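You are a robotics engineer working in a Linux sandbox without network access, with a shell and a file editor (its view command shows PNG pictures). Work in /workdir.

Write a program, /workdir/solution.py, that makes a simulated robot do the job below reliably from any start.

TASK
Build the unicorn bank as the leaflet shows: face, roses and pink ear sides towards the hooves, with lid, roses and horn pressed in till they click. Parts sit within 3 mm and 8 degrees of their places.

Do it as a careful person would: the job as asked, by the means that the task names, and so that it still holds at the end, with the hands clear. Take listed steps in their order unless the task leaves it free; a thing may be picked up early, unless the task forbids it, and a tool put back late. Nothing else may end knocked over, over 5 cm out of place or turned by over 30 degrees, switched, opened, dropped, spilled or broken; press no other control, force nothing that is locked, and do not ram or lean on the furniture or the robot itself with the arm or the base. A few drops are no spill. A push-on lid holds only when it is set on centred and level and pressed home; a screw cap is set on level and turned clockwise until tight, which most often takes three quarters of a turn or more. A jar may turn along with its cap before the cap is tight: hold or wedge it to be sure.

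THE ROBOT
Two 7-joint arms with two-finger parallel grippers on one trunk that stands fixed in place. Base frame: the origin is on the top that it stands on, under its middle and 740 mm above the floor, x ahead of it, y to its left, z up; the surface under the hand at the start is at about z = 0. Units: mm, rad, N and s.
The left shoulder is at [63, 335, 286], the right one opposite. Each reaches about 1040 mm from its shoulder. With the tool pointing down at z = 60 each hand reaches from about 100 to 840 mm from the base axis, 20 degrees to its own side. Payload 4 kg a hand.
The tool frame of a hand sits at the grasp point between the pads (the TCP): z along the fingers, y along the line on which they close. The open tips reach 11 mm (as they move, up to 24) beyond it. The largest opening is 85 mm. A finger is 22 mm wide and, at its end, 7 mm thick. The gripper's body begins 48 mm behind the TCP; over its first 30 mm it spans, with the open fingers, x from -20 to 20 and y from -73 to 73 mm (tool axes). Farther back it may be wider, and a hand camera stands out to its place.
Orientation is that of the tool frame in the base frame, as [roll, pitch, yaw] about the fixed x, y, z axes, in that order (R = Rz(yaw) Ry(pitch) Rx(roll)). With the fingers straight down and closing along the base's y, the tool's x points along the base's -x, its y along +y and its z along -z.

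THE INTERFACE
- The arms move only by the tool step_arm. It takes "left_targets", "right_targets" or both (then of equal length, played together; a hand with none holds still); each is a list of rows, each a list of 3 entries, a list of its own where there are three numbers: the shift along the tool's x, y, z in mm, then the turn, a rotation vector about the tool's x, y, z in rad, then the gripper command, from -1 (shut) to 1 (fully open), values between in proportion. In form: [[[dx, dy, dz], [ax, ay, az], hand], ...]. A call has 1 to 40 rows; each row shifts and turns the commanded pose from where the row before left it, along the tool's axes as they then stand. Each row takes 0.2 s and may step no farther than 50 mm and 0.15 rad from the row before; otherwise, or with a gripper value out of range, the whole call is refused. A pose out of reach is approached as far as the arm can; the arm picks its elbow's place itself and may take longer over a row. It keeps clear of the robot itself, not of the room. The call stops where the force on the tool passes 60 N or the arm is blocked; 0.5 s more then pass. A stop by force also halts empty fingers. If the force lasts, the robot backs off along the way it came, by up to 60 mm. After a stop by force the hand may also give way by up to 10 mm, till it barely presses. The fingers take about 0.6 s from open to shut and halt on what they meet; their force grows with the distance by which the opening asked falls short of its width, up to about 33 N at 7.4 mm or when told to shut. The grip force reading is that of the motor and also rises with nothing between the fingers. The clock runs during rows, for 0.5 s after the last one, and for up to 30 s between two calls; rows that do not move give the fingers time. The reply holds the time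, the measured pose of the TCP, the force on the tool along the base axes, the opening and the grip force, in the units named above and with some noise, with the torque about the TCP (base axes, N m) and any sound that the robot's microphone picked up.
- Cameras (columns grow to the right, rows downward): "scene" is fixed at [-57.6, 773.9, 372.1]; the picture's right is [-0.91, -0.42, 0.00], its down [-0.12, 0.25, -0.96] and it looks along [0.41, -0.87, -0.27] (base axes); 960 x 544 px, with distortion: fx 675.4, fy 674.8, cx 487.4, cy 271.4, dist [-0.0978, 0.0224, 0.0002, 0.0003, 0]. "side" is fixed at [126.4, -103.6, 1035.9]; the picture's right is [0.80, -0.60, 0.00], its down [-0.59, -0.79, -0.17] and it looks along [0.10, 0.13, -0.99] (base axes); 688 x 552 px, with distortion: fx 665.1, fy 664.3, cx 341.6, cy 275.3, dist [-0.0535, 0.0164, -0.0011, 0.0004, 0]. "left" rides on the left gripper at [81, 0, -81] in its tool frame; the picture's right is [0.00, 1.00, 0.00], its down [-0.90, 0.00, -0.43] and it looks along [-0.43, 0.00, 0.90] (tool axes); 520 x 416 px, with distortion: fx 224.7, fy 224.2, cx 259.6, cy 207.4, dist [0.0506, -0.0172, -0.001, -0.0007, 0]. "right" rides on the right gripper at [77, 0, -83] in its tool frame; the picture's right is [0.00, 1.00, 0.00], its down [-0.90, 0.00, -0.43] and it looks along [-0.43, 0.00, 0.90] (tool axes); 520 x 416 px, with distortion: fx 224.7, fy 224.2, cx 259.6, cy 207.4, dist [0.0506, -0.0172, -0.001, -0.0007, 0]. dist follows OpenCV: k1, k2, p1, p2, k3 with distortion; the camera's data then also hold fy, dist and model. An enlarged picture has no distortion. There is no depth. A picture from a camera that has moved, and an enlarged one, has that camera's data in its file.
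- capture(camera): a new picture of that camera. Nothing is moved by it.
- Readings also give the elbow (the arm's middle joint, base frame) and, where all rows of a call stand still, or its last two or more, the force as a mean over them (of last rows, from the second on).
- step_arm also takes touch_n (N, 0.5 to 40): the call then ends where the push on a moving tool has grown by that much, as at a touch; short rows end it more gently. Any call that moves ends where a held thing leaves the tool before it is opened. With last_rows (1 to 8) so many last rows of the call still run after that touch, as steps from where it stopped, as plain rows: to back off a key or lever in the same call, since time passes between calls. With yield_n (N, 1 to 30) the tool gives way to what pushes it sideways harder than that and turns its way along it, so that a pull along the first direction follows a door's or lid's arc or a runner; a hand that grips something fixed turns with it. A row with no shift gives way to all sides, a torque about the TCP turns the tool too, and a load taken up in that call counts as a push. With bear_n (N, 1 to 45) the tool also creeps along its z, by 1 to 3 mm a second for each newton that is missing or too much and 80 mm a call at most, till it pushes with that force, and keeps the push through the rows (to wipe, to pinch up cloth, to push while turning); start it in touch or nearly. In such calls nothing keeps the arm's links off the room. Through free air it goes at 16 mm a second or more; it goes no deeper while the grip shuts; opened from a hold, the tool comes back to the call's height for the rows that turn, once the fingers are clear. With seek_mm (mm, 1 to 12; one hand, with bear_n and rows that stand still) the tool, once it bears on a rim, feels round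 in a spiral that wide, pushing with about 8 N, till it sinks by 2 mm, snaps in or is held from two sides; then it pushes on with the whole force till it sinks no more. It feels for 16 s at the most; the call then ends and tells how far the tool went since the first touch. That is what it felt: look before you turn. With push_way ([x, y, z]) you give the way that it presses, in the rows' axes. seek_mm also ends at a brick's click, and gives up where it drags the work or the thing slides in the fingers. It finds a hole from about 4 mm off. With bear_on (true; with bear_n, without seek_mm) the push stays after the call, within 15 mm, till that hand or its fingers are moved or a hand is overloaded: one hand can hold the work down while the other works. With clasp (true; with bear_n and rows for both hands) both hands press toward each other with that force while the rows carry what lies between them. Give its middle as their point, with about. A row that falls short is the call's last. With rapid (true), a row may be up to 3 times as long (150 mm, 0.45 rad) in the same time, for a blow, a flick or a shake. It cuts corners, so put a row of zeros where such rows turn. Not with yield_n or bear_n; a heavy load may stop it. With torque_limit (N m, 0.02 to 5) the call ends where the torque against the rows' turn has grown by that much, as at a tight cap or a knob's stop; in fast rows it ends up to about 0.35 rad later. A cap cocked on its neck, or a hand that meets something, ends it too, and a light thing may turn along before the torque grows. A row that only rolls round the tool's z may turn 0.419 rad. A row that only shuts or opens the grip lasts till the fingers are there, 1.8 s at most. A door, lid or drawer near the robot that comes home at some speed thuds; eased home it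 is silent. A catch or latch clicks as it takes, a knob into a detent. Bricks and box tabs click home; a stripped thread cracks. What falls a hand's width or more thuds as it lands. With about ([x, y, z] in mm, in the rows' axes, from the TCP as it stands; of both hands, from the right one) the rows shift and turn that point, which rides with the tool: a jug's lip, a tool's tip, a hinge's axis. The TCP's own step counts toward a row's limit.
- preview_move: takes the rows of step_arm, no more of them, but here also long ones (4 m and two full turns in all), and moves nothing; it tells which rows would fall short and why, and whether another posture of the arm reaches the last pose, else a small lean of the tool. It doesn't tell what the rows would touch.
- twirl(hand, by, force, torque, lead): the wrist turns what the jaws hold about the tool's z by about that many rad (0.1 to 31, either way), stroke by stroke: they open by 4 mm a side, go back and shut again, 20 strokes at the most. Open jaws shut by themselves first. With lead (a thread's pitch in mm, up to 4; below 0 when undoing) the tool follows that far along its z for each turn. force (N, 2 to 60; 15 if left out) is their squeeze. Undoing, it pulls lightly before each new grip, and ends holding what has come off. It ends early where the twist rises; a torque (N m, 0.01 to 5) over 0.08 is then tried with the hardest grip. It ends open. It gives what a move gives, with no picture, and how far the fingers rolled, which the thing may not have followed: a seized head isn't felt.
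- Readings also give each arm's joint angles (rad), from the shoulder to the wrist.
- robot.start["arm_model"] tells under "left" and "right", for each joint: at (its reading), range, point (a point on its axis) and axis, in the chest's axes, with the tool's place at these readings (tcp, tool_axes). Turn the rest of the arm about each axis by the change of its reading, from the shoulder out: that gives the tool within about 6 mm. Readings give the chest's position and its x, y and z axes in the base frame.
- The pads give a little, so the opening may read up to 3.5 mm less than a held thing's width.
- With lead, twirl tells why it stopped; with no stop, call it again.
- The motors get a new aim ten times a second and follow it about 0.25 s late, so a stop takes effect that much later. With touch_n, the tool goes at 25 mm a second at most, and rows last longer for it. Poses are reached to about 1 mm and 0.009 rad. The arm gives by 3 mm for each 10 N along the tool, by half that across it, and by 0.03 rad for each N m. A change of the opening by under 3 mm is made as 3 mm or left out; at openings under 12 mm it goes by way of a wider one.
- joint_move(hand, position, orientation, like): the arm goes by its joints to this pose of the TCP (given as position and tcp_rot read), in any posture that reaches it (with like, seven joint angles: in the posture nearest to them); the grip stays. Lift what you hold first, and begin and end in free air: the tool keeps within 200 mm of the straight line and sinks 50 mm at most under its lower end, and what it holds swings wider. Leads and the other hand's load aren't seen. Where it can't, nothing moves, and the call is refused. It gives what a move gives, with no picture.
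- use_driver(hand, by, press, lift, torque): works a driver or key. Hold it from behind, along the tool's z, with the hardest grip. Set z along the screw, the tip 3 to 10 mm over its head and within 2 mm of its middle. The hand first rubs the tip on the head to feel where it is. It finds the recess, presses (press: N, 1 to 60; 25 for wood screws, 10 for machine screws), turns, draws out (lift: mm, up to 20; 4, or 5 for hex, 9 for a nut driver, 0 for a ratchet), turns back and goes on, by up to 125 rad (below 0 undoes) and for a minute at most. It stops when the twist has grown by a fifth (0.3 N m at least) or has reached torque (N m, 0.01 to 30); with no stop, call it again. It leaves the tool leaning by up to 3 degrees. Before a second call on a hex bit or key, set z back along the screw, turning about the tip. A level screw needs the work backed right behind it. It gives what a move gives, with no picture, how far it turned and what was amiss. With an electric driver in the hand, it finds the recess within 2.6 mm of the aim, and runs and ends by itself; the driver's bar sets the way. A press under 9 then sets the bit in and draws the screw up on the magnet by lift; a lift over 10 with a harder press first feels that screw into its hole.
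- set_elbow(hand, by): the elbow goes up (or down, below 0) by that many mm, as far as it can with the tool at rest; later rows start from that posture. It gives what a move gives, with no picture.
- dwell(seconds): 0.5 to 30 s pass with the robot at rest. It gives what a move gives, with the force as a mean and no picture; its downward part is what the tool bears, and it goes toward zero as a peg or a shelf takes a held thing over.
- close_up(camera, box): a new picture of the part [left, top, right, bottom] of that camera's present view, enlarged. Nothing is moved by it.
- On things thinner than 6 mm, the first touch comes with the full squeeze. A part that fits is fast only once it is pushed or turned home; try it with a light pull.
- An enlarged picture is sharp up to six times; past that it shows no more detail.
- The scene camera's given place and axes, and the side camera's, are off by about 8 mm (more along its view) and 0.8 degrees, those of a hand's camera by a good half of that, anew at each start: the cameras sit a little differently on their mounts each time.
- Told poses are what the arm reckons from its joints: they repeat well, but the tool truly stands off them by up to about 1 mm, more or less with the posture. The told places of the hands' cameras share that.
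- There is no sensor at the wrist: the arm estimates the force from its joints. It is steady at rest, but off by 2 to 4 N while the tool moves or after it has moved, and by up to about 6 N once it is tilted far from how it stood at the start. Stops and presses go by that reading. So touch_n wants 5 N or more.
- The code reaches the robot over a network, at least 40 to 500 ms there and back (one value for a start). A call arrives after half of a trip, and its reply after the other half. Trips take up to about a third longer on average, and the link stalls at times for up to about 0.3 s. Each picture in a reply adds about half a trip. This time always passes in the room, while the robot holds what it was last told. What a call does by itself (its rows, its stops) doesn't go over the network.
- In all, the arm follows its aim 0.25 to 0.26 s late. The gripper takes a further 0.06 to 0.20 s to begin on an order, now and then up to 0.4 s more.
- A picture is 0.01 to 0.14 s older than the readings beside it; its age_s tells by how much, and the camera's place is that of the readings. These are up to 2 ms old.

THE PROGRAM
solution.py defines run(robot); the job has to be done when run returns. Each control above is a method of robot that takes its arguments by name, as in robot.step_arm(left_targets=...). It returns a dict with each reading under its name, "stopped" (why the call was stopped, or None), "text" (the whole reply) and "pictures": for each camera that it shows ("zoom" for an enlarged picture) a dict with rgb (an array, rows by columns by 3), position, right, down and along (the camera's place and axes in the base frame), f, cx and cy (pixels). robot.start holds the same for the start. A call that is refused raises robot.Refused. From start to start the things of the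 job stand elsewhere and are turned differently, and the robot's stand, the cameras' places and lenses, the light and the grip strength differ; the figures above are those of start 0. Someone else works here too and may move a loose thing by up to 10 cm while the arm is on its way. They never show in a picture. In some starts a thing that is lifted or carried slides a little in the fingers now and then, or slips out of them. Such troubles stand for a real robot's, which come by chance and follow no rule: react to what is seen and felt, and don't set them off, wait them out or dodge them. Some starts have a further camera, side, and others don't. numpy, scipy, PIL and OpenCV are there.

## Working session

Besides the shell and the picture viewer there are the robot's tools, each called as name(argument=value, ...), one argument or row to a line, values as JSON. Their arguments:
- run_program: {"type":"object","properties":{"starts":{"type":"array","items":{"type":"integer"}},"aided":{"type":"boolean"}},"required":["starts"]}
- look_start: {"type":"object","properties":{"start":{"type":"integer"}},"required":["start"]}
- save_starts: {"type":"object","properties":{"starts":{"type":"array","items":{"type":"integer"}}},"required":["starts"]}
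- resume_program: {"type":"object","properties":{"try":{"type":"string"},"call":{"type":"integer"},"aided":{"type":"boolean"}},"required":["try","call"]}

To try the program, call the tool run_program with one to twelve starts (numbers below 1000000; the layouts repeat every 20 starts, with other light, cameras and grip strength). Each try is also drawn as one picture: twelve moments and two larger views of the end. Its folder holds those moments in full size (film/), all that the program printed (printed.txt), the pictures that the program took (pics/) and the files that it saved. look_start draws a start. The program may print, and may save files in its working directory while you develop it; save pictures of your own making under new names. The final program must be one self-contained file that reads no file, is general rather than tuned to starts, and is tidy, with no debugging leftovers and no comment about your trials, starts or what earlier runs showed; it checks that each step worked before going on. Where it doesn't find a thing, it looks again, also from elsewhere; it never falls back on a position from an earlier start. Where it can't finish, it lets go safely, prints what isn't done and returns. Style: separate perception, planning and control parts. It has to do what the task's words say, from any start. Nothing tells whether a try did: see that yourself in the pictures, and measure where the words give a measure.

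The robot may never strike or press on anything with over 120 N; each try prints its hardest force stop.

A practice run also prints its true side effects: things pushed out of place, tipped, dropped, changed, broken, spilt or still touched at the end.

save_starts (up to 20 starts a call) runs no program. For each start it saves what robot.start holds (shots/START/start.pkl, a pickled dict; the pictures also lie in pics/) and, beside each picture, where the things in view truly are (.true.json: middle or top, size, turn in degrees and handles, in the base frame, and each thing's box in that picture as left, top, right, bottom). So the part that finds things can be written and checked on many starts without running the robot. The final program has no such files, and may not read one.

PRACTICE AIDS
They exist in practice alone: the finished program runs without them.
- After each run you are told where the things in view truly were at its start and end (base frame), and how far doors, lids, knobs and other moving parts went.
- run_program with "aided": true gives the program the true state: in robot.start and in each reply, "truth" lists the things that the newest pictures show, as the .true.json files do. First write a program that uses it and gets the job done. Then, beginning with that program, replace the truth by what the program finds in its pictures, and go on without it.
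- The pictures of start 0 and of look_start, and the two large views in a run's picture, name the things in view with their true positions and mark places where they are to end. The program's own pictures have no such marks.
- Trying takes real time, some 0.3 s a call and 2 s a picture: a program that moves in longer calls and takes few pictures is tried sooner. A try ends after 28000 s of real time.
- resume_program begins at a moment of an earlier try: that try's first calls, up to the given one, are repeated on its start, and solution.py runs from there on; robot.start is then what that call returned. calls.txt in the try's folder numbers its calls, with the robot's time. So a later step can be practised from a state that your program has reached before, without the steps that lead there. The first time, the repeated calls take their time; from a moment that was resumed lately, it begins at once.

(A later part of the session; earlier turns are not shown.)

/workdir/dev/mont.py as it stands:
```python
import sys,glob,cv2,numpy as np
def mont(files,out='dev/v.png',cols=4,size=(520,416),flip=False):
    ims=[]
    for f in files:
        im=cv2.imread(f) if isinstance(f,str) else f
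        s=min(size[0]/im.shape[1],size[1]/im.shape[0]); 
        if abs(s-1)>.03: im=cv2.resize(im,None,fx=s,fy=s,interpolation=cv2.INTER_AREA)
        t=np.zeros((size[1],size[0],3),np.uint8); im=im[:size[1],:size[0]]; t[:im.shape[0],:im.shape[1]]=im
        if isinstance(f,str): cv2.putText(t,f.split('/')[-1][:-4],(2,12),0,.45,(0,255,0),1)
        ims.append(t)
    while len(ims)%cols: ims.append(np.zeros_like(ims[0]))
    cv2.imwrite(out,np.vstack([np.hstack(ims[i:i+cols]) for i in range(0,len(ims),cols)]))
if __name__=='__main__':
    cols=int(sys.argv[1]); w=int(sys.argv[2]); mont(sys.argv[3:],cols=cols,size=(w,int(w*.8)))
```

```bash
cd /workdir; cat src/d_arm.py dev/h1.py dev/x1.py dev/tr.sh
```

```text
# ======================================================================================
# Planning: the arms' kinematics, and clearance from what stands in the room
# ======================================================================================

def turns(axis, angles):
    """Rotation matrices about one unit axis, for an array of angles."""
    cross = np.cross(np.eye(3), axis)
    angles = np.asarray(angles)[..., None, None]
    return np.eye(3) + np.sin(angles) * cross + (1 - np.cos(angles)) * (cross @ cross)


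def ball_angles(rotations):
    """Both sets of z-y-z angles of each rotation, along a new last but one axis."""
    first = np.arctan2(rotations[..., 1, 2], rotations[..., 0, 2])
    bend = np.arccos(np.clip(rotations[..., 2, 2], -1, 1))
    last = np.arctan2(rotations[..., 2, 1], -rotations[..., 2, 0])
    return wrap(np.stack([np.stack([first, bend, last], -1),
                          np.stack([first + np.pi, -bend, last + np.pi], -1)], -2))


class Arm:
    """An arm's joints.  Postures are solved for a ball shoulder, a hinge and a ball wrist."""

    SWIVELS = np.arange(-75, 76, 15) * DEG      # the elbow's lean from straight up

    def __init__(self, model, chest):
        self.limits = np.array(model["range"])
        self.zero = np.array(model["at"])
        self.points = apply(chest, model["point"])
        self.axes = unit(model["axis"]) @ chest[:3, :3].T
        self.tool = chest @ frame(np.transpose(model["tool_axes"]), model["tcp"])
        links = self.links(np.zeros(7))
        axes = np.einsum("jab,jb->ja", links[:, :3, :3], self.axes)
        self.upright = np.column_stack([np.cross(axes[1], Z), axes[1], Z])
        self.signs = np.sign([axis @ (axes[1] if j % 2 else Z) for j, axis in enumerate(axes)])
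        self.flange = self.upright.T @ (links[6] @ self.tool)[:3, :3]
        self.shoulder = self.points[1]
        self.lengths = norm(np.diff([*self.points[1::2], self.tool[:3, 3]], axis=0))

    def links(self, postures):
        """How each link has moved from the model's posture, as (..., 7, 4, 4)."""
        moved, links = np.eye(4), []
        for point, axis, angle in zip(self.points, self.axes,
                                      np.moveaxis(postures - self.zero, -1, 0)):
            step = np.zeros(np.shape(angle) + (4, 4))
            step[..., :3, :3] = turns(axis, angle)
            step[..., :3, 3] = point - step[..., :3, :3] @ point
            step[..., 3, 3] = 1
            moved = moved @ step
            links.append(moved)
        return np.stack(links, -3)

    def place(self, postures):
        """The tool's poses, and the elbow's and the wrist's places."""
        links = self.links(postures)
        elbow, wrist = (links[..., j, :3, :] @ np.r_[self.points[j], 1] for j in (3, 5))
        return links[..., 6, :, :] @ self.tool, elbow, wrist

    def postures(self, tools):
        """For n tool poses: postures (n, k, 7), their elbows (n, k, 3) and their slack (n, k).

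        Slack is the least distance to a joint's limit, below 0 where there is no such posture.
        """
        upper, fore, hand = self.lengths
        wrists = tools[:, :3, 3] - hand * tools[:, :3, 2]
        span, way = norm(wrists - self.shoulder), unit(wrists - self.shoulder)
        bend = np.arccos(np.clip((span ** 2 - upper ** 2 - fore ** 2) / (2 * upper * fore), -1, 1))
        side = unit(np.cross(Z, way))
        lean = (np.cos(self.SWIVELS)[:, None] * np.cross(way, side)[:, None]
                + np.sin(self.SWIVELS)[:, None] * side[:, None])
        rise = np.arctan2(fore * np.sin(bend), upper + fore * np.cos(bend))[:, None, None]
        along = np.cos(rise) * way[:, None] + np.sin(rise) * lean
        hinge = self.signs[3] * np.cross(lean, way[:, None])
        at_shoulder = self.upright.T @ np.stack([np.cross(hinge, along), hinge, along], -1)
        forearm = at_shoulder @ turns(Y, self.signs[3] * bend)[:, None]
        at_wrist = (np.swapaxes(forearm, -1, -2)
                    @ (self.upright.T @ tools[:, :3, :3] @ self.flange.T)[:, None])
        postures = np.zeros((len(tools), len(self.SWIVELS), 2, 2, 7))
        postures[..., :3] = ball_angles(at_shoulder)[:, :, :, None] * self.signs[:3]
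        postures[..., 3] = bend[:, None, None, None]
        postures[..., 4:] = ball_angles(at_wrist)[:, :, None] * self.signs[4:]
        postures = postures.reshape(len(tools), -1, 7)
        elbows = np.repeat(self.shoulder + upper * along, 4, axis=1)
        return postures, elbows, self.slack(postures)

    def slack(self, postures):
        return np.minimum(postures - self.limits[:, 0], self.limits[:, 1] - postures).min(-1)

    def exact(self, posture, tool):
        """The nearby posture that puts the tool at just that pose."""
        weights = np.array([1, 1, 1, 300, 300, 300])
        for _ in range(4):
            links = self.links(posture)
            axes = np.einsum("jab,jb->ja", links[:, :3, :3], self.axes)
            points = np.einsum("jab,jb->ja", links[:, :3, :3], self.points) + links[:, :3, 3]
            reached = links[6] @ self.tool
            slopes = (np.c_[np.cross(axes, reached[:3, 3] - points), axes] * weights).T
            posture = posture + slopes.T @ np.linalg.solve(
                slopes @ slopes.T + 400 * np.eye(6), difference(reached, tool) * weights)
        return posture


Solid = namedtuple("Solid", "pose half radius")
Solid.__doc__ = "A box about the pose's origin, grown by the radius in its x-y plane."


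def block(width, depth, low, high, at=(0, 0, 0)):
    return Solid(frame(place=np.add(at, Z * (low + high) / 2)),
                 np.array([width, depth, high - low]) / 2, 0.0)


def post(radius, low, high, at=(0, 0, 0)):
    return block(0, 0, low, high, at)._replace(radius=radius)


def placed(pose, solids):
    return [solid._replace(pose=pose @ solid.pose) for solid in solids]


def rod(start, end, radius):
    return placed(axis_frame(start, end - start),
                  [post(radius, -radius, norm(end - start) + radius)])


def boxes_of(solid):
    """The solid's pose, and boxes in it that together cover it."""
    corners = [solid.half + 1.1 * solid.radius * heading(angle * DEG) for angle in (20, 37, 53, 70)]
    return solid.pose, [np.array([-corner, corner]) for corner in corners[:4 if solid.radius else 1]]


PEG_SHAPE = [post(2.75, -PEG_LENGTH, 0)]
BOARD_SHAPE = [block(BOARD_SIZE, BOARD_SIZE, 0, BOARD_TOP)]
SHAPES = {
    "cup": [post(CUP_FOOT, 0, FOOT_HEIGHT), post(CUP_OUTER, 0, CUP_HEIGHT)]
           + [post(HOOF_RADIUS, 0, HOOF_HEIGHT + 2, hoof) for hoof in HOOVES],
    "sleeve": [post(SLEEVE_OUTER, -SLEEVE_HEIGHT, 0)],
    "lid": [post(LID_RADIUS, -LID_DEPTH, 0), block(*MANE_SIZE[:2], 0, MANE_SIZE[2], MANE_FOOT)],
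    "rose": PEG_SHAPE + [post(9.5, 0, 5.5), post(10.5, 5.5, 16)],
    "horn": PEG_SHAPE + [post(10.5, 0, 19), post(9.2, 19, 30), post(7, 30, 44), post(4, 44, 60)],
    "ear": [block(EAR_TAB[0], EAR_THICKNESS, -EAR_TAB[1], 0), block(25, EAR_THICKNESS, 0, 27),
            block(17, EAR_THICKNESS, 27, 41)],
    "board": BOARD_SHAPE,
    "rack": BOARD_SHAPE + [block(*size, 0, RACK_TOP, at) for size, at in RACK_BLOCKS],
    "leaflet": [block(LEAFLET_WIDTH, 130, 0, 100, Y * 130)] + placed(
        frame(turn(X * LEAFLET_SLOPE)),
        [block(LEAFLET_WIDTH + 20, LEAFLET_LENGTH, -40, 4, Y * LEAFLET_LENGTH / 2)]),
}
# The table, the trunk, and the bounds that keep the arms off the walls and the shelf ahead.
TABLE = block(4000, 4000, -200, 0)
SURROUNDINGS = [TABLE, block(195, 90, 0, 135),
                *rod(np.array([32, -7, 0]), np.array([-180, 0, 900]), 30),
                block(4000, 200, 0, 1500, Y * -665), block(200, 4000, 0, 1500, X * 780),
                block(400, 4000, 595, 690, X * 625), block(400, 4000, 510, 690, X * 730)]

# The gripper behind its fingers, as spheres (x, y, z, radius) with a margin.
HAND_BODY = np.array(
    [(x, y, -70, 22) for x in (-4, 4) for y in (-53, -26, 0, 26, 53)]
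    + [(0, y, -92, 26) for y in (-35, 0, 35)] + [(0, 0, z, 46) for z in range(-135, -320, -30)]
    + [(82, 0, -99, 32), (50, 0, -108, 22)] + [(62, y, -153, 25) for y in (-28, 0, 28)]
    + [(-46, y, z, 17) for y in (-9, 9) for z in (-95, -112)], float)


def finger_points(opening):
    """Points on both fingers, as spheres without a radius."""
    counts = [(5, 2, 8), (3, 2, 6), (3, 4, 3)] * 2
    return as_spheres(np.vstack([grid(*map(np.linspace, *box, count))
                                 for box, count in zip(finger_boxes(opening), counts)]))


def as_spheres(points, radius=0.0):
    return np.concatenate([points, np.full_like(points[..., :1], radius)], -1)


def surface_points(solids):
    """A few points on the edges of some solids."""
    ring = circle(1, count=12)
    return np.vstack([apply(solid.pose, np.sign(ring + 1e-3) * solid.half * [1, 1, 0]
                            + ring * solid.radius + Z * side * solid.half[2])
                      for solid in solids for side in (-1, 0, 1)])


def carried(tools, spheres):
    """Spheres of the tool's frame at each of n tool poses, as (n, m, 4)."""
    moved = np.empty((len(tools), *spheres.shape))
    moved[..., :3] = spheres[:, :3] @ np.swapaxes(tools[:, :3, :3], 1, 2) + tools[:, None, :3, 3]
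    moved[..., 3] = spheres[:, 3]
    return moved


def gaps(spheres, solids, enough=40.0):
    """Each sphere's distance from the nearest solid, up to a distance that is enough."""
    points, radii = spheres[..., :3].reshape(-1, 3).astype(np.float32), spheres[..., 3].ravel()
    least = np.full(len(points), enough)
    low, high = points.min(0), points.max(0)
    for solid in solids:
        axes, centre = solid.pose[:3, :3], solid.pose[:3, 3]
        span = np.abs(axes) @ (solid.half + [solid.radius, solid.radius, 0])
        if np.max(np.maximum(low - centre, centre - high) - span) > enough + radii.max():
            continue
        x, y, z = (np.abs((points - np.float32(centre)) @ np.float32(axes))
                   - np.float32(solid.half)).T
        flat = outside(x, y) - solid.radius
        least = np.minimum(least, outside(flat, z) - radii)
    return least.reshape(spheres.shape[:-1])


def outside(a, b):
    """The signed distance from a corner, given those from its two sides."""
    return np.sqrt(np.maximum(a, 0) ** 2 + np.maximum(b, 0) ** 2) + np.minimum(np.maximum(a, b), 0)


def line_of(start, end, shares, radius):
    """Spheres at some shares of the way between two arrays of points."""
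    start, end = np.broadcast_arrays(start, end)
    shares = np.array(shares)[:, None]
    return as_spheres(start[..., None, :] * (1 - shares) + end[..., None, :] * shares, radius)


def limb_spheres(arm, elbows, wrists):
    return np.concatenate([line_of(arm.shoulder, elbows, (0.5, 0.75, 1), 62),
                           line_of(elbows, wrists, (0.25, 0.5, 0.75, 1), 56)], -2)


def column_of(arm):
    return [post(62, 0, arm.shoulder[2] + 55, arm.points[0] * [1, 1, 0])]


def arm_solids(arm, posture):
    """An arm as it stands, for the other one to keep clear of."""
    tool, elbow, wrist = arm.place(posture)
    return (column_of(arm) + rod(arm.shoulder, elbow, 70) + rod(elbow, wrist, 65)
            + placed(tool, [post(62, -320, -100), post(115, -175, -45), post(80, -45, 35)]))


class Room:
    """Where the things were last seen, and which of them are built in."""

    def __init__(self):
        self.poses = {}
        self.built = ["cup"]

    def solids(self, without=()):
        return SURROUNDINGS + self.things(without)

    def things(self, without=()):
        return [solid for name, pose in self.poses.items() if name not in without
                for solid in placed(pose, SHAPES[kind_of(name)])]

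    def seat(self, name):
        """The pose at which a part belongs."""
        if name in SEATS:
            return self.poses["lid"] @ frame(place=SEATS[name])
        return raised(self.poses["cup"], SLEEVE_SEAT if name == "sleeve" else LID_SEAT)

    def filled(self):
        return [name for name in self.built if name in SEATS]

    def move_bank(self, name, pose):
        """Take the whole bank to where one of its parts is seen."""
        motion = levelled(pose) @ inverse(self.poses.setdefault(name, pose))
        self.poses.update({part: motion @ self.poses[part] for part in self.built})
import pickle,time,traceback,functools
np.set_printoptions(precision=2,suppress=True,linewidth=170)
def pp(T): return f'{T[:3,3].round(1)} yaw {np.degrees(yaw_of(T)):.1f} tilt {np.degrees(angle_between(T[:3,2],Z)):.1f}'
LOG=[];N=[0];B=[None];T0=time.time();OUT=open('trace.txt','w')
def say(*a): print(f'{N[0]:4d}',*a,file=OUT,flush=True)
_print=print
def print(*a,**k):
    if 'file' in k or str(a[0]).startswith(('Not done','The uni')) or '.py' in str(a[0]): _print(*a,**k)
    if 'file' not in k: say('!!',*a)
_call=Rig.call
def call(self,control,**k):
    try: r=_call(self,control,**k)
    except self.robot.Refused as e: say('   refused',control,str(e)[:60]);raise
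    N[0]+=1
    extra=[l[:250] for l in r['text'].split('\n') if not l.startswith(('time','left_','right_','chest','stops so','left joints','right joints','truth','head pan'))]
    if control!='close_up' and extra: say('   #',control,[e.replace('the force on the tool changed by as much as was asked','TOUCH')[:(40 if 'as much as' in e else 250)] for e in extra])
    return r
Rig.call=call
_pic=Hand.picture
def pic(self,box,of=None):
    v=_pic(self,box,of);LOG.append((N[0],self.side,self.camera.mount,v.blockers,self.pose,self.opening,self.camera.calibrated));return v
Hand.picture=pic
ROUTE=[None];ROUTED=[]
_rt=routes_to
def routes_to(*a):
    ROUTE[0]=(a[0].arm.__dict__,[tuple(s) for s in a[0].solids],a[0].spheres,a[1:6],[tuple(s) for s in a[6]])
    return _rt(*a)
def state():
    b=B[0];return dict(n=N[0],poses={k:v.copy() for k,v in b.room.poses.items()},built=list(b.room.built),clicked=set(b.clicked),done=set(b.done),fallen=set(b.scout.fallen),parked=[h.side for h in b.scout.parked],hands=[(h.camera.mount,h.camera.calibrated,h.aim,h.asked,h.held,h.grip,h.hover,h.posture) for h in b.rig.hands])
STATES=[]
def wrapm(cls,name,after=None,before=None):
    f=getattr(cls,name)
    @functools.wraps(f)
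    def g(self,*a,**k):
        if before: before(self,*a,**k)
        try: r=f(self,*a,**k)
        except OutOfReach:
            if name=='travel' and len(ROUTED)<4: ROUTED.append(1);pickle.dump(ROUTE[0],open(f'route{N[0]}.pkl','wb'))
            raise
        if after: after(r,self,*a,**k)
        return r
    setattr(cls,name,g)
def mark(label): return lambda self,*a,**k:(STATES.append((label,state())),say(label,*[getattr(x,'side',x) for x in a if isinstance(x,(str,Hand))],f'[{time.time()-T0:.0f}s]'))
for m in('advance','pick','lay_down','set_in','check','press'): wrapm(Builder,m,before=mark(m))
wrapm(Hand,'travel')
wrapm(Scout,'survey',before=mark('survey'))
wrapm(Scout,'read',after=lambda r,s,v:say('read',len(v),'; '.join(f'{k} {s.room.poses[k][:3,3].round().astype(int)}'+(f' {np.degrees(yaw_of(s.room.poses[k])):.0f}' if k in('cup','rack','lid') else '') for k in sorted(r))))
wrapm(Scout,'accept',before=lambda s,n,f,l:say(' fit',n,pp(f.pose),f.pose[:3,2] if is_turned(n) else '',round(f.support,2)))
_cf=Scout.confirm
def cf(s,h,n):
    p=s.room.poses[n];g=inverse(p)@raised(h.aim,-HOVER);say(' grasp',g[:3,3]+g[:3,2]*23,'point',g[:3,2],'cam',g[:3,0],'tilt',round(np.degrees(angle_between(h.aim[:3,2],-Z))))
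    _cf(s,h,n);say(' confirm',difference(p,s.room.poses[n])[:3])
Scout.confirm=cf
_fh=fit_held
def fit_held(view,name,guess,share):
    tool=view.tool;f=_fh(view,name,guess,share);d=difference(inverse(tool)@guess,inverse(tool)@f.pose);say(' held',name,d[:3],np.degrees(d[3:]).round(1),'share',round(share or 0,2),round(f.support,2));return f
_ss=seen_in_seat
def seen_in_seat(view,name,seat):
    p=_ss(view,name,seat);say(' seated',name,None if p is None else colour_share(view,name,seat) if is_turned(name) else (difference(seat,p)[:3],np.degrees(difference(seat,p)[3:])));return p
wrapm(Builder,'lower',after=lambda r,s,h,t,d:say(' lower',r,'depth',round(d,1),'off',difference(t,h.pose)[:3],'open',h.opening,h.force))
wrapm(Hand,'leave',before=lambda h:h.hover is not None and h.hover-h.aim[2,3]>3 and say(' leave',h.side,'open',h.opening,h.reading('finger_force'),'tips',round(h.pose[2,3]+h.pose[2,2]*fingertip(h.opening),1),h.force))
for fn in('building_grasps','shifting_grasps'):
    def mk(f,fn):
        def g(*a):
            t=time.time();r=f(*a);say(' ',fn,len(r[1]),round(min(r[1],default=0),1),f'{time.time()-t:.1f}s');return r
        return g
    globals()[fn]=mk(globals()[fn],fn)
_init=Builder.__init__
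RESUME=None
def init(self,robot):
    if RESUME:
        run_dir,n=RESUME;s=int(run_dir.split('start')[1]);now=dict(robot.start)
        class R: start=pickle.load(open(f'/workdir/runs/{run_dir}/start.pkl','rb'))
        _init(self,R);self.rig.robot=robot;self.rig.readings.update(now);pickle.dump(R.start,open('start.pkl','wb'))
        st=[x for _,x in pickle.load(open(f'/workdir/runs/{run_dir}/states.pkl','rb')) if x['n']==n][0];N[0]=n
        self.room.poses,self.room.built,self.clicked,self.done,self.scout.fallen=st['poses'],st['built'],st['clicked'],st['done'],st['fallen']
        self.scout.parked={h for h in self.rig.hands if h.side in st['parked']}
        for h,x in zip(self.rig.hands,st['hands']): h.camera.mount,h.camera.calibrated,h.aim,h.asked,h.held,h.grip,h.hover=x[:7]
    else:
        _init(self,robot);pickle.dump({k:v for k,v in robot.start.items()},open('start.pkl','wb'))
    B[0]=self
Builder.__init__=init
_run=run
def run(robot):
    try: _run(robot)
    except Exception: print(traceback.format_exc()[-500:])
    finally:
        STATES.append(('end',state()));pickle.dump(LOG,open('log.pkl','wb'));pickle.dump(STATES,open('states.pkl','wb'));say('end',f'[{time.time()-T0:.0f}s]')
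RESUME=('028_start3',138)
def scan(self,hand,name):
    room,handling=self.room,HANDLING[kind_of(name)]
    self.fetch(hand,name)
    self.scout.measure_grip(hand)
    poses,costs=seatings(room,name,10)
    tool=hand.travel(room,poses@inverse(hand.grip),costs,lift_at_bank(name),handling.loose)
    self.scout.peek(hand);self.scout.measure_grip(hand)
    seat=spun_like(raised(room.seat(name),11),hand.pose@hand.grip);tool=seat@inverse(hand.grip)
    closing=unit(tool[:3,1]*[1,1,0]);A=np.array([np.cross(closing,Z),closing,Z])
    say('MARK hover',name,A[0]@tool[:3,2]);hand.line_up(tool,3)
    def peck(a,b,touch=5):
        hand.move(shifted(tool,np.array([a,b,2.5])@A),3);p0=A@difference(tool,hand.pose)[:3];f0=hand.force
        ok=hand.shift(-6.5*Z,.7,touch_n=touch);p=A@difference(tool,hand.pose)[:3]
        say('PECK',a,b,p0,p,np.degrees(A@difference(tool,hand.pose)[3:]).round(2),ok,A@(hand.force-f0),hand.opening)
        hand.shift((tool[2,3]+2.5-hand.aim[2,3])*Z,3)
    for a in (0,1,2,3,4,5,-1,-2,-3,-4,-5): peck(a,0)
    for b in (1,2,3,4,-1,-2,-3,-4): peck(0,b)
    hand.line_up(tool,4);self.scout.measure_grip(hand)
    hand.move(shifted(tool,np.array([2.5,1.5,1.0])@A),1)
    r=hand.rest(4,bear_n=8,seek_mm=5,push_way=(hand.pose[:3,:3].T@-Z).tolist());hand.aim=hand.pose
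    say('SEEK',A@difference(tool,hand.pose)[:3],hand.opening,hand.force);hand.look_at(seat[:3,3],30,name)
    self.let_go(hand);room.poses[name]=room.seat(name);room.built.append(name)
    self.check(hand,name);self.press(hand,name)
def build(self):
    st=pickle.load(open('start.pkl','rb'))
    for h in self.rig.hands:
        h.camera=Camera(st['pictures'][h.side],frame(Rotation.from_euler('xyz',st[h.side+'_tcp_rot']).as_matrix(),st[h.side+'_position']))
    self.prepare(self.rig.hands[0])
    for name in('pink','horn'):
        scan(self,self.rig.hands[0],name)
Builder.build=build
#!/bin/bash
# tr.sh run from to
awk -v a=$2 -v b=$3 '$1+0>=a && $1+0<=b' runs/$1/trace.txt | grep -v "head pan" | sed -e 's/  */ /g' -e 's/\[ /[/g' -e 's/ \]/]/g' -e "s/stopped in row//; s/# step_arm/#/; s/; th'\]/]/" | cut -c1-${4:-150}
```

```bash
cd /workdir; ls runs/028_start3 | head -20; sed -n 1,3p runs/028_start3/calls.txt | cut -c1-200; grep -n "advance\|pick\|set_in\|check\|press" runs/028_start3/trace.txt | cut -c1-60 | sed -n 9,24p; awk '$1+0>=138 && $1+0<=215' runs/028_start3/calls.txt | cut -c1-70 | tr '\n' ';' | sed 's/  */ /g' | cut -c1-3500
```

```text
calls.txt
film
film.png
log.pkl
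pics
printed.txt
solution.py
start.pkl
states.pkl
trace.txt
1 2.4 s joint_move
2 5.3 s joint_move
3 5.5 s close_up
40:  97 press left lid [419s]
52: 138 advance left pink [605s]
56: 144 pick left pink [644s]
60: 163 set_in left pink [711s]
68: 185 check left pink [813s]
71: 189 press left pink [831s]
75: 204 advance right blue [879s]
80: 212 pick right blue [921s]
84: 226 set_in right blue [967s]
101: 272 check right blue [1180s]
104: 276 press right blue [1198s]
108: 298 advance right yellow [1274s]
112: 305 pick right yellow [1311s]
116: 317 set_in right yellow [1356s]
122: 331 check right yellow [1426s]
125: 336 press right yellow [1444s]
138 302.4 s close_up;139 307.8 s joint_move;140 311.0 s joint_move;141 311.2 s close_up;142 318.6 s joint_move;143 321.5 s joint_move;144 321.7 s close_up;145 325.9 s step_arm;146 327.7 s joint_move;147 330.4 s joint_move;148 334.8 s joint_move;149 341.8 s joint_move;150 343.3 s joint_move;151 345.1 s joint_move;152 345.3 s close_up;153 347.6 s step_arm;154 349.3 s step_arm;155 350.4 s step_arm;156 352.1 s step_arm;157 353.1 s step_arm;158 354.9 s step_arm;159 356.8 s step_arm;160 357.9 s step_arm;161 359.0 s step_arm;162 360.7 s step_arm;163 362.1 s step_arm;164 362.3 s close_up;165 364.7 s joint_move;166 375.4 s joint_move;167 376.5 s step_arm;168 376.7 s close_up;169 377.8 s step_arm;170 378.1 s close_up;171 380.6 s step_arm;172 382.5 s step_arm;173 383.6 s step_arm;174 385.2 s step_arm;175 387.6 s step_arm;176 388.8 s step_arm;177 390.5 s step_arm;178 391.7 s step_arm;179 393.4 s step_arm;180 396.7 s step_arm;181 397.6 s step_arm;182 398.7 s step_arm;183 399.8 s step_arm;184 401.5 s step_arm;185 402.9 s step_arm;186 404.4 s step_arm;187 407.4 s joint_move;188 412.6 s joint_move;189 412.8 s close_up;190 414.4 s step_arm;191 416.1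 s joint_move;192 417.8 s step_arm;193 419.4 s step_arm;194 420.7 s step_arm;195 424.2 s step_arm;196 425.3 s step_arm;197 426.6 s step_arm;198 427.6 s step_arm;199 429.0 s step_arm;200 430.1 s step_arm;201 431.3 s step_arm;202 432.4 s step_arm;203 434.1 s step_arm;204 435.4 s step_arm;205 439.3 s joint_move;206 442.3 s joint_move;207 444.1 s joint_move;208 444.3 s close_up;209 446.8 s joint_move;210 447.1 s close_up;211 456.8 s joint_move;212 457.0 s close_up;213 459.9 s step_arm;214 466.2 s joint_move;215 466.4 s close_up;
```

```bash
cd /workdir; grep -l truth runs/*/printed.txt 2>/dev/null | head -3; sed -n 1,60p dev/lib.py | cut -c1-220; cat shots/3/pics/*side*.true.json 2>/dev/null | head -c 700; ls shots/3 shots/3/pics
```

```text
import glob,sys,pickle,json,os
_ns=globals()
for _f in sorted(glob.glob('/workdir/src/[a-y]_*.py')): exec(compile(open(_f).read(),_f,'exec'),_ns)
sys.path.insert(0,'/workdir/dev')
from mont import mont
def tool_of(r,h): return frame(Rotation.from_euler('xyz',r[h+'_tcp_rot']).as_matrix(),r[h+'_position'])
def cams(s):
    d=pickle.load(open(f'/workdir/shots/{s}/start.pkl','rb'))
    return {h:Camera(d['pictures'][h],tool_of(d,h)) for h in('left','right')}
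def truth(s):
    T={}
    for f in glob.glob(f'/workdir/shots/{s%20}/pics/*.true.json'):
        for t in json.load(open(f))['things']: T[(t['name'],tuple(t['centre']))]=t
    return list(T.values())
def true(s,name): return [t for t in truth(s) if name in t['name'] and 'board' not in t['name'].replace(name,'')]
def draw(view,items,k=1):
    im=np.clip(view.rgb[...,::-1],0,255).astype(np.uint8).copy()
    if k!=1: im=cv2.resize(im,None,fx=k,fy=k,interpolation=cv2.INTER_CUBIC)
    for model,pose in items:
        for o in model(view,pose):
            P=apply(pose,o.points);u=(view.project(P)+.5)*k-.5
            for (a,b),s in zip(u,view.sees(P)):
                if 0<=a<im.shape[1]-1 and 0<=b<im.shape[0]-1: im[int(round(b)),int(round(a))]=(0,255,0) if s else (0,0,255)
    return im
def pp(T): return f'{T[:3,3].round(2)} yaw {np.degrees(yaw_of(T)):.1f} tilt {np.degrees(angle_between(T[:3,2],Z)):.1f}'
np.set_printoptions(precision=3,suppress=True,linewidth=170)
SURVEYS={int(f.split('start')[1].split('/')[0]):f for f in sorted(glob.glob('/workdir/runs/0[01][09]_start*/survey.pkl'))}
def told_tool(p,c): return frame(np.column_stack([p[k] for k in('right','down','along')]),p['position'])@inverse(c.mount)
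def survey(s):
    C=cams(s);L=pickle.load(open(SURVEYS[s],'rb'))
    return [(l[0],l[1],View(l[2],C[l[1]],told_tool(l[2],C[l[1]]),[(t,finger_boxes(o)) for t,o in l[3]]),l[4] if len(l)>4 else None) for l in L]
def tpose(t): return level_frame(t['centre'],t['yaw']*DEG)
def run_views(run):
    """views of a run by call number"""
    s=int(run.split('start')[1].split('/')[0]);LOG=pickle.load(open(run+'/log.pkl','rb'));files=sorted(glob.glob(run+'/pics/*_zoom.png'),key=lambda f:int(os.path.basename(f).split('_')[0]))[-len(LOG):];out={}
    def pic(f):
        d=json.load(open(f[:-4]+'.json'));d=d.get('camera',d);d['rgb']=cv2.imread(f)[...,::-1];return d
    import copy
    st=pickle.load(open(run+'/start.pkl' if os.path.exists(run+'/start.pkl') else f'/workdir/shots/{s}/start.pkl','rb'))
    C={h:Camera(st['pictures'][h],tool_of(st,h)) for h in('left','right')}
    for l,f in zip(LOG,files):
        c=copy.copy(C[l[1]]);p=pic(f)
        if len(l)==6:   # old logs: correction to the told camera pose
            u,_,vt=np.linalg.svd(np.column_stack([p[k] for k in("right","down","along")]));c.mount=inverse(l[4])@frame(u@vt,p['position'])@l[2];c.calibrated=not np.allclose(l[2],np.eye(4))
        else: c.mount=l[2];c.calibrated=l[6]
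        v=View(p,c,l[4],[]);v.blockers=l[3];v.opening=l[5];v.file=f;v.side=l[1];out[l[0]]=v
    return out
{"time_s": 0.0, "things": [{"name": "bank cup", "centre": [334.0, 164.0, 45.0], "size": [108.0, 124.0, 90.0], "yaw": -103.0, "tilt": 0, "foot_top_z": [0.0, 90.0], "box": [315, 256, 396, 360]}, {"name": "face sleeve", "centre": [409.0, 302.0, 49.0], "size": [98.0, 98.0, 85.0], "yaw": 168.0, "tilt": 8, "foot_top_z": [-3.0, 100.0], "box": [245, 186, 315, 274]}, {"name": "foam ear", "centre": [367.0, 5.0, 35.0], "size": [25.0, 4.0, 51.0], "yaw": -92.0, "tilt": 0, "foot_top_z": [9.0, 60.0], "box": [463, 308, 482, 322]}, {"name": "foam ear", "centre": [365.0, -50.0, 35.0], "size": [25.0, 4.0, 51.0], "yaw": -92.0, "tilt": 0, "foot_top_z": [9.0, 60.0], "box": [501, 321, 520, 333]}, {"name": "maned bshots/3:
pics
start.pkl

shots/3/pics:
000_left.json
000_left.png
000_left.true.json
000_right.json
000_right.png
000_right.true.json
000_scene.json
000_scene.png
000_scene.true.json
000_side.json
000_side.png
000_side.true.json
```

```bash
cd /workdir; grep "PECK\|MARK\|held\|SEEK" runs/029_start3/trace.txt | sed -e 's/  */ /g' -e 's/\[ /[/g' -e 's/ \]/]/g' | cut -c1-130 | head -56
```

```text
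 176 held pink [1.53 -2.62 0.89] [1.7 -2. -5.2] share 0.93 0.96
 183 held pink [-0.02 0.05 -0.02] [-0. 0.5 0.1] share 0.93 0.93
 183 MARK hover pink 0.9444606623077116
 191 PECK 0 0 [-0.21 -0.03 1.67] [-0.15 -0.11 0.07] [0.19 -0.18 -0.02] False [-0.18 0.24 1.8] 22.1
 194 PECK 1 0 [0.93 -0.05 2.07] [0.91 -0.19 0.47] [-0.32 0.25 0.03] False [-0.52 -0.64 1.7] 22.1
 197 PECK 2 0 [1.61 -0.3 2.07] [1.95 -0.92 -4.63] [0.18 -0.17 -0.07] True [-1.22 -0.03 0.7] 22.1
 200 PECK 3 0 [3.05 -0.73 1.47] [2.92 -1.07 -4.33] [0.16 -0.17 -0.12] True [0.94 -0.43 2.3] 22.1
 203 PECK 4 0 [3.93 -0.57 1.77] [3.66 -1.39 -4.43] [0.2 -0.06 -0.07] True [0.26 0.32 1.1] 22.1
 206 PECK 5 0 [4.82 -1.28 1.87] [4.6 -2.32 -4.53] [0.16 -0.17 -0.12] True [-0.62 0.16 0.3] 22.1
 209 PECK -1 0 [-1.38 -1.64 2.07] [-1.6 -1.68 0.27] [0.16 -0.17 -0.12] False [-0.42 0.06 1.7] 22.1
 212 PECK -2 0 [-1.49 0.02 2.07] [-1.61 -0.32 0.37] [0.16 -0.17 -0.12] False [0.32 -0.26 1.6] 22.1
 215 PECK -3 0 [-3.25 -0.29 2.17] [-3.33 -0.35 0.57] [-0.12 0.08 0.28] False [-0.72 0.46 2.4] 22.1
 218 PECK -4 0 [-3.75 -0.28 1.37] [-3.51 -0.11 0.37] [-0.12 0.08 0.28] False [0.34 0.38 2.3] 22.1
 221 PECK -5 0 [-5.39 -0.25 1.77] [-5.11 -0.3 0.07] [-0.16 0.09 -0.35] False [-0.02 -0.14 2.4] 22.1
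 224 PECK 0 1 [-0.58 1.32 2.27] [-0.44 0.79 0.17] [0.24 -0.01 0.1] False [0.1 0.7 1.4] 22.1
 227 PECK 0 2 [0.5 1.87 2.47] [0.5 1.87 0.17] [0.24 -0.01 0.1] False [0.24 0.18 2.4] 22.1
 230 PECK 0 3 [-0.49 2.87 2.17] [-0.65 2.76 0.17] [-0.23 0.05 0.12] False [0.22 0.54 1.9] 22.1
 233 PECK 0 4 [-0.28 4.77 1.77] [0.08 3.79 0.07] [-0.23 0.05 -0.39] False [0.01 1. 2.] 22.1
 236 PECK 0 -1 [0.35 -0.61 2.07] [0.19 -0.73 0.47] [0.24 -0.01 0.1] False [0.24 -0.32 2.4] 22.1
 239 PECK 0 -2 [-0.03 -2.63 2.37] [0.38 -2.33 0.37] [0.24 -0.01 0.1] False [0.54 -0.22 2.2] 22.1
 242 PECK 0 -3 [-0.07 -3.41 2.27] [-0.75 -3.16 0.07] [-0.24 -0.01 0.06] False [-0.14 -0.48 2.3] 22.1
 245 PECK 0 -4 [0.32 -4.11 2.07] [0.22 -4.31 0.07] [-0.23 0.05 0.06] False [-0.66 -0.12 1.4] 22.1
 253 held pink [-0.01 0.03 -0.03] [-0.2 -0.1 0.4] share 0.93 0.84
 255 # step_arm ['the left tool went since the first touch: [3.9, 1.3, -9.4]', 'stopped in row 4 (left hand): it sank and bears ag
 255 SEEK [6.78 -1.57 -9.83] 22.1 [-1.3 0. 2.8]
 303 held horn [-0.25 -0.7 -0.14] [0.4 0.1 -1.] share 0.91 0.8
 309 held horn [0.01 0.16 0.01] [-0.1 0. 0.2] share 0.91 0.64
 309 MARK hover horn 0.9407352119556732
 317 PECK 0 0 [0.67 0.32 2.16] [0.78 0.49 -4.04] [0.07 0.07 0.11] True [-0.44 0.62 0.7] 19.2
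 320 PECK 1 0 [1.47 0.65 2.16] [1.31 0.4 -4.64] [0.07 0.02 0.06] True [-0.34 1.74 1.2] 19.2
 323 PECK 2 0 [2.07 0.87 1.86] [1.97 0.7 -4.84] [0.07 0.02 0.06] True [0.33 -0.79 2.2] 19.2
 326 PECK 3 0 [2.57 0.91 1.96] [2.63 0.64 -3.84] [0.07 0.02 0.06] True [0.2 -0.24 1.5] 19.2
 329 PECK 4 0 [3.57 1. 1.96] [3.13 0.68 -4.44] [0.07 0.02 0.06] True [0.71 0.39 0.7] 19.2
 332 PECK 5 0 [4.4 0.25 1.86] [4.06 0.46 -1.44] [0.03 0.07 0.06] False [-0.47 -0.18 -0.3] 19.2
 335 PECK -1 0 [-0.54 0.25 2.56] [-0.49 0.33 0.16] [0.02 -0.04 0.06] False [-0.56 0.81 2.3] 19.2
 338 PECK -2 0 [-2.06 -0.11 1.96] [-1.78 -0.04 0.16] [0.02 -0.04 0.06] False [-0.03 -0.81 2.] 19.2
 341 PECK -3 0 [-3.28 -0.76 1.96] [-3.22 -0.09 0.06] [-0.03 0.02 -0.38] False [0.12 -0.19 1.4] 19.2
 344 PECK -4 0 [-4.1 -0.37 1.86] [-3.97 -0.34 -0.14] [-0.03 0.08 0.07] False [0.19 0.12 2.8] 19.2
 347 PECK -5 0 [-5.65 0.35 2.06] [-5.38 0.42 -0.04] [-0.03 0.08 0.07] False [0.15 0.62 1.9] 19.2
 350 PECK 0 1 [-0.18 0.84 2.66] [-0.31 0.81 0.06] [-0.02 -0.15 0.19] False [0.61 -0.73 1.5] 19.2
 353 PECK 0 2 [0.26 1.75 2.06] [0.26 1.75 -0.14] [-0.04 -0.15 -0.38] False [-0.12 0.19 1.8] 19.2
 356 PECK 0 3 [-0.26 3.37 1.96] [-0.26 3.37 -0.04] [-0.04 -0.15 0.07] False [1.06 -0.19 1.7] 19.2
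 359 PECK 0 4 [0.15 3.46 1.76] [0.69 3.95 -0.04] [0.14 0.24 0.16] False [-0.13 0.55 1.6] 19.2
 362 PECK 0 -1 [-0.54 -0.69 2.26] [-0.52 -0.47 -0.04] [0.16 0.24 0.16] False [-0.73 -0.61 2.9] 19.2
 365 PECK 0 -2 [-0.26 -2.52 2.56] [-0.37 -2.33 -0.24] [-0.05 -0.38 -0.21] False [0.63 -0.51 1.3] 19.2
 368 PECK 0 -3 [0.27 -3.19 1.66] [0.13 -3.22 -0.04] [-0.25 0.03 -0.12] False [0.24 -0.38 2.6] 19.2
 371 PECK 0 -4 [-0.63 -3.69 2.06] [0.15 -3.95 0.06] [0.16 0.24 0.1] False [-0.43 0.26 2.9] 19.2
 379 held horn [-0.01 0.08 0.] [-0.2 -0. 0.5] share 0.91 0.63
 381 # step_arm ['the left tool went since the first touch: [0.1, -0.6, -8.4]', 'stopped in row 4 (left hand): it sank and bears a
 381 SEEK [2.41 1.6 -9.14] 19.2 [0.4 -0.2 2.5]
```

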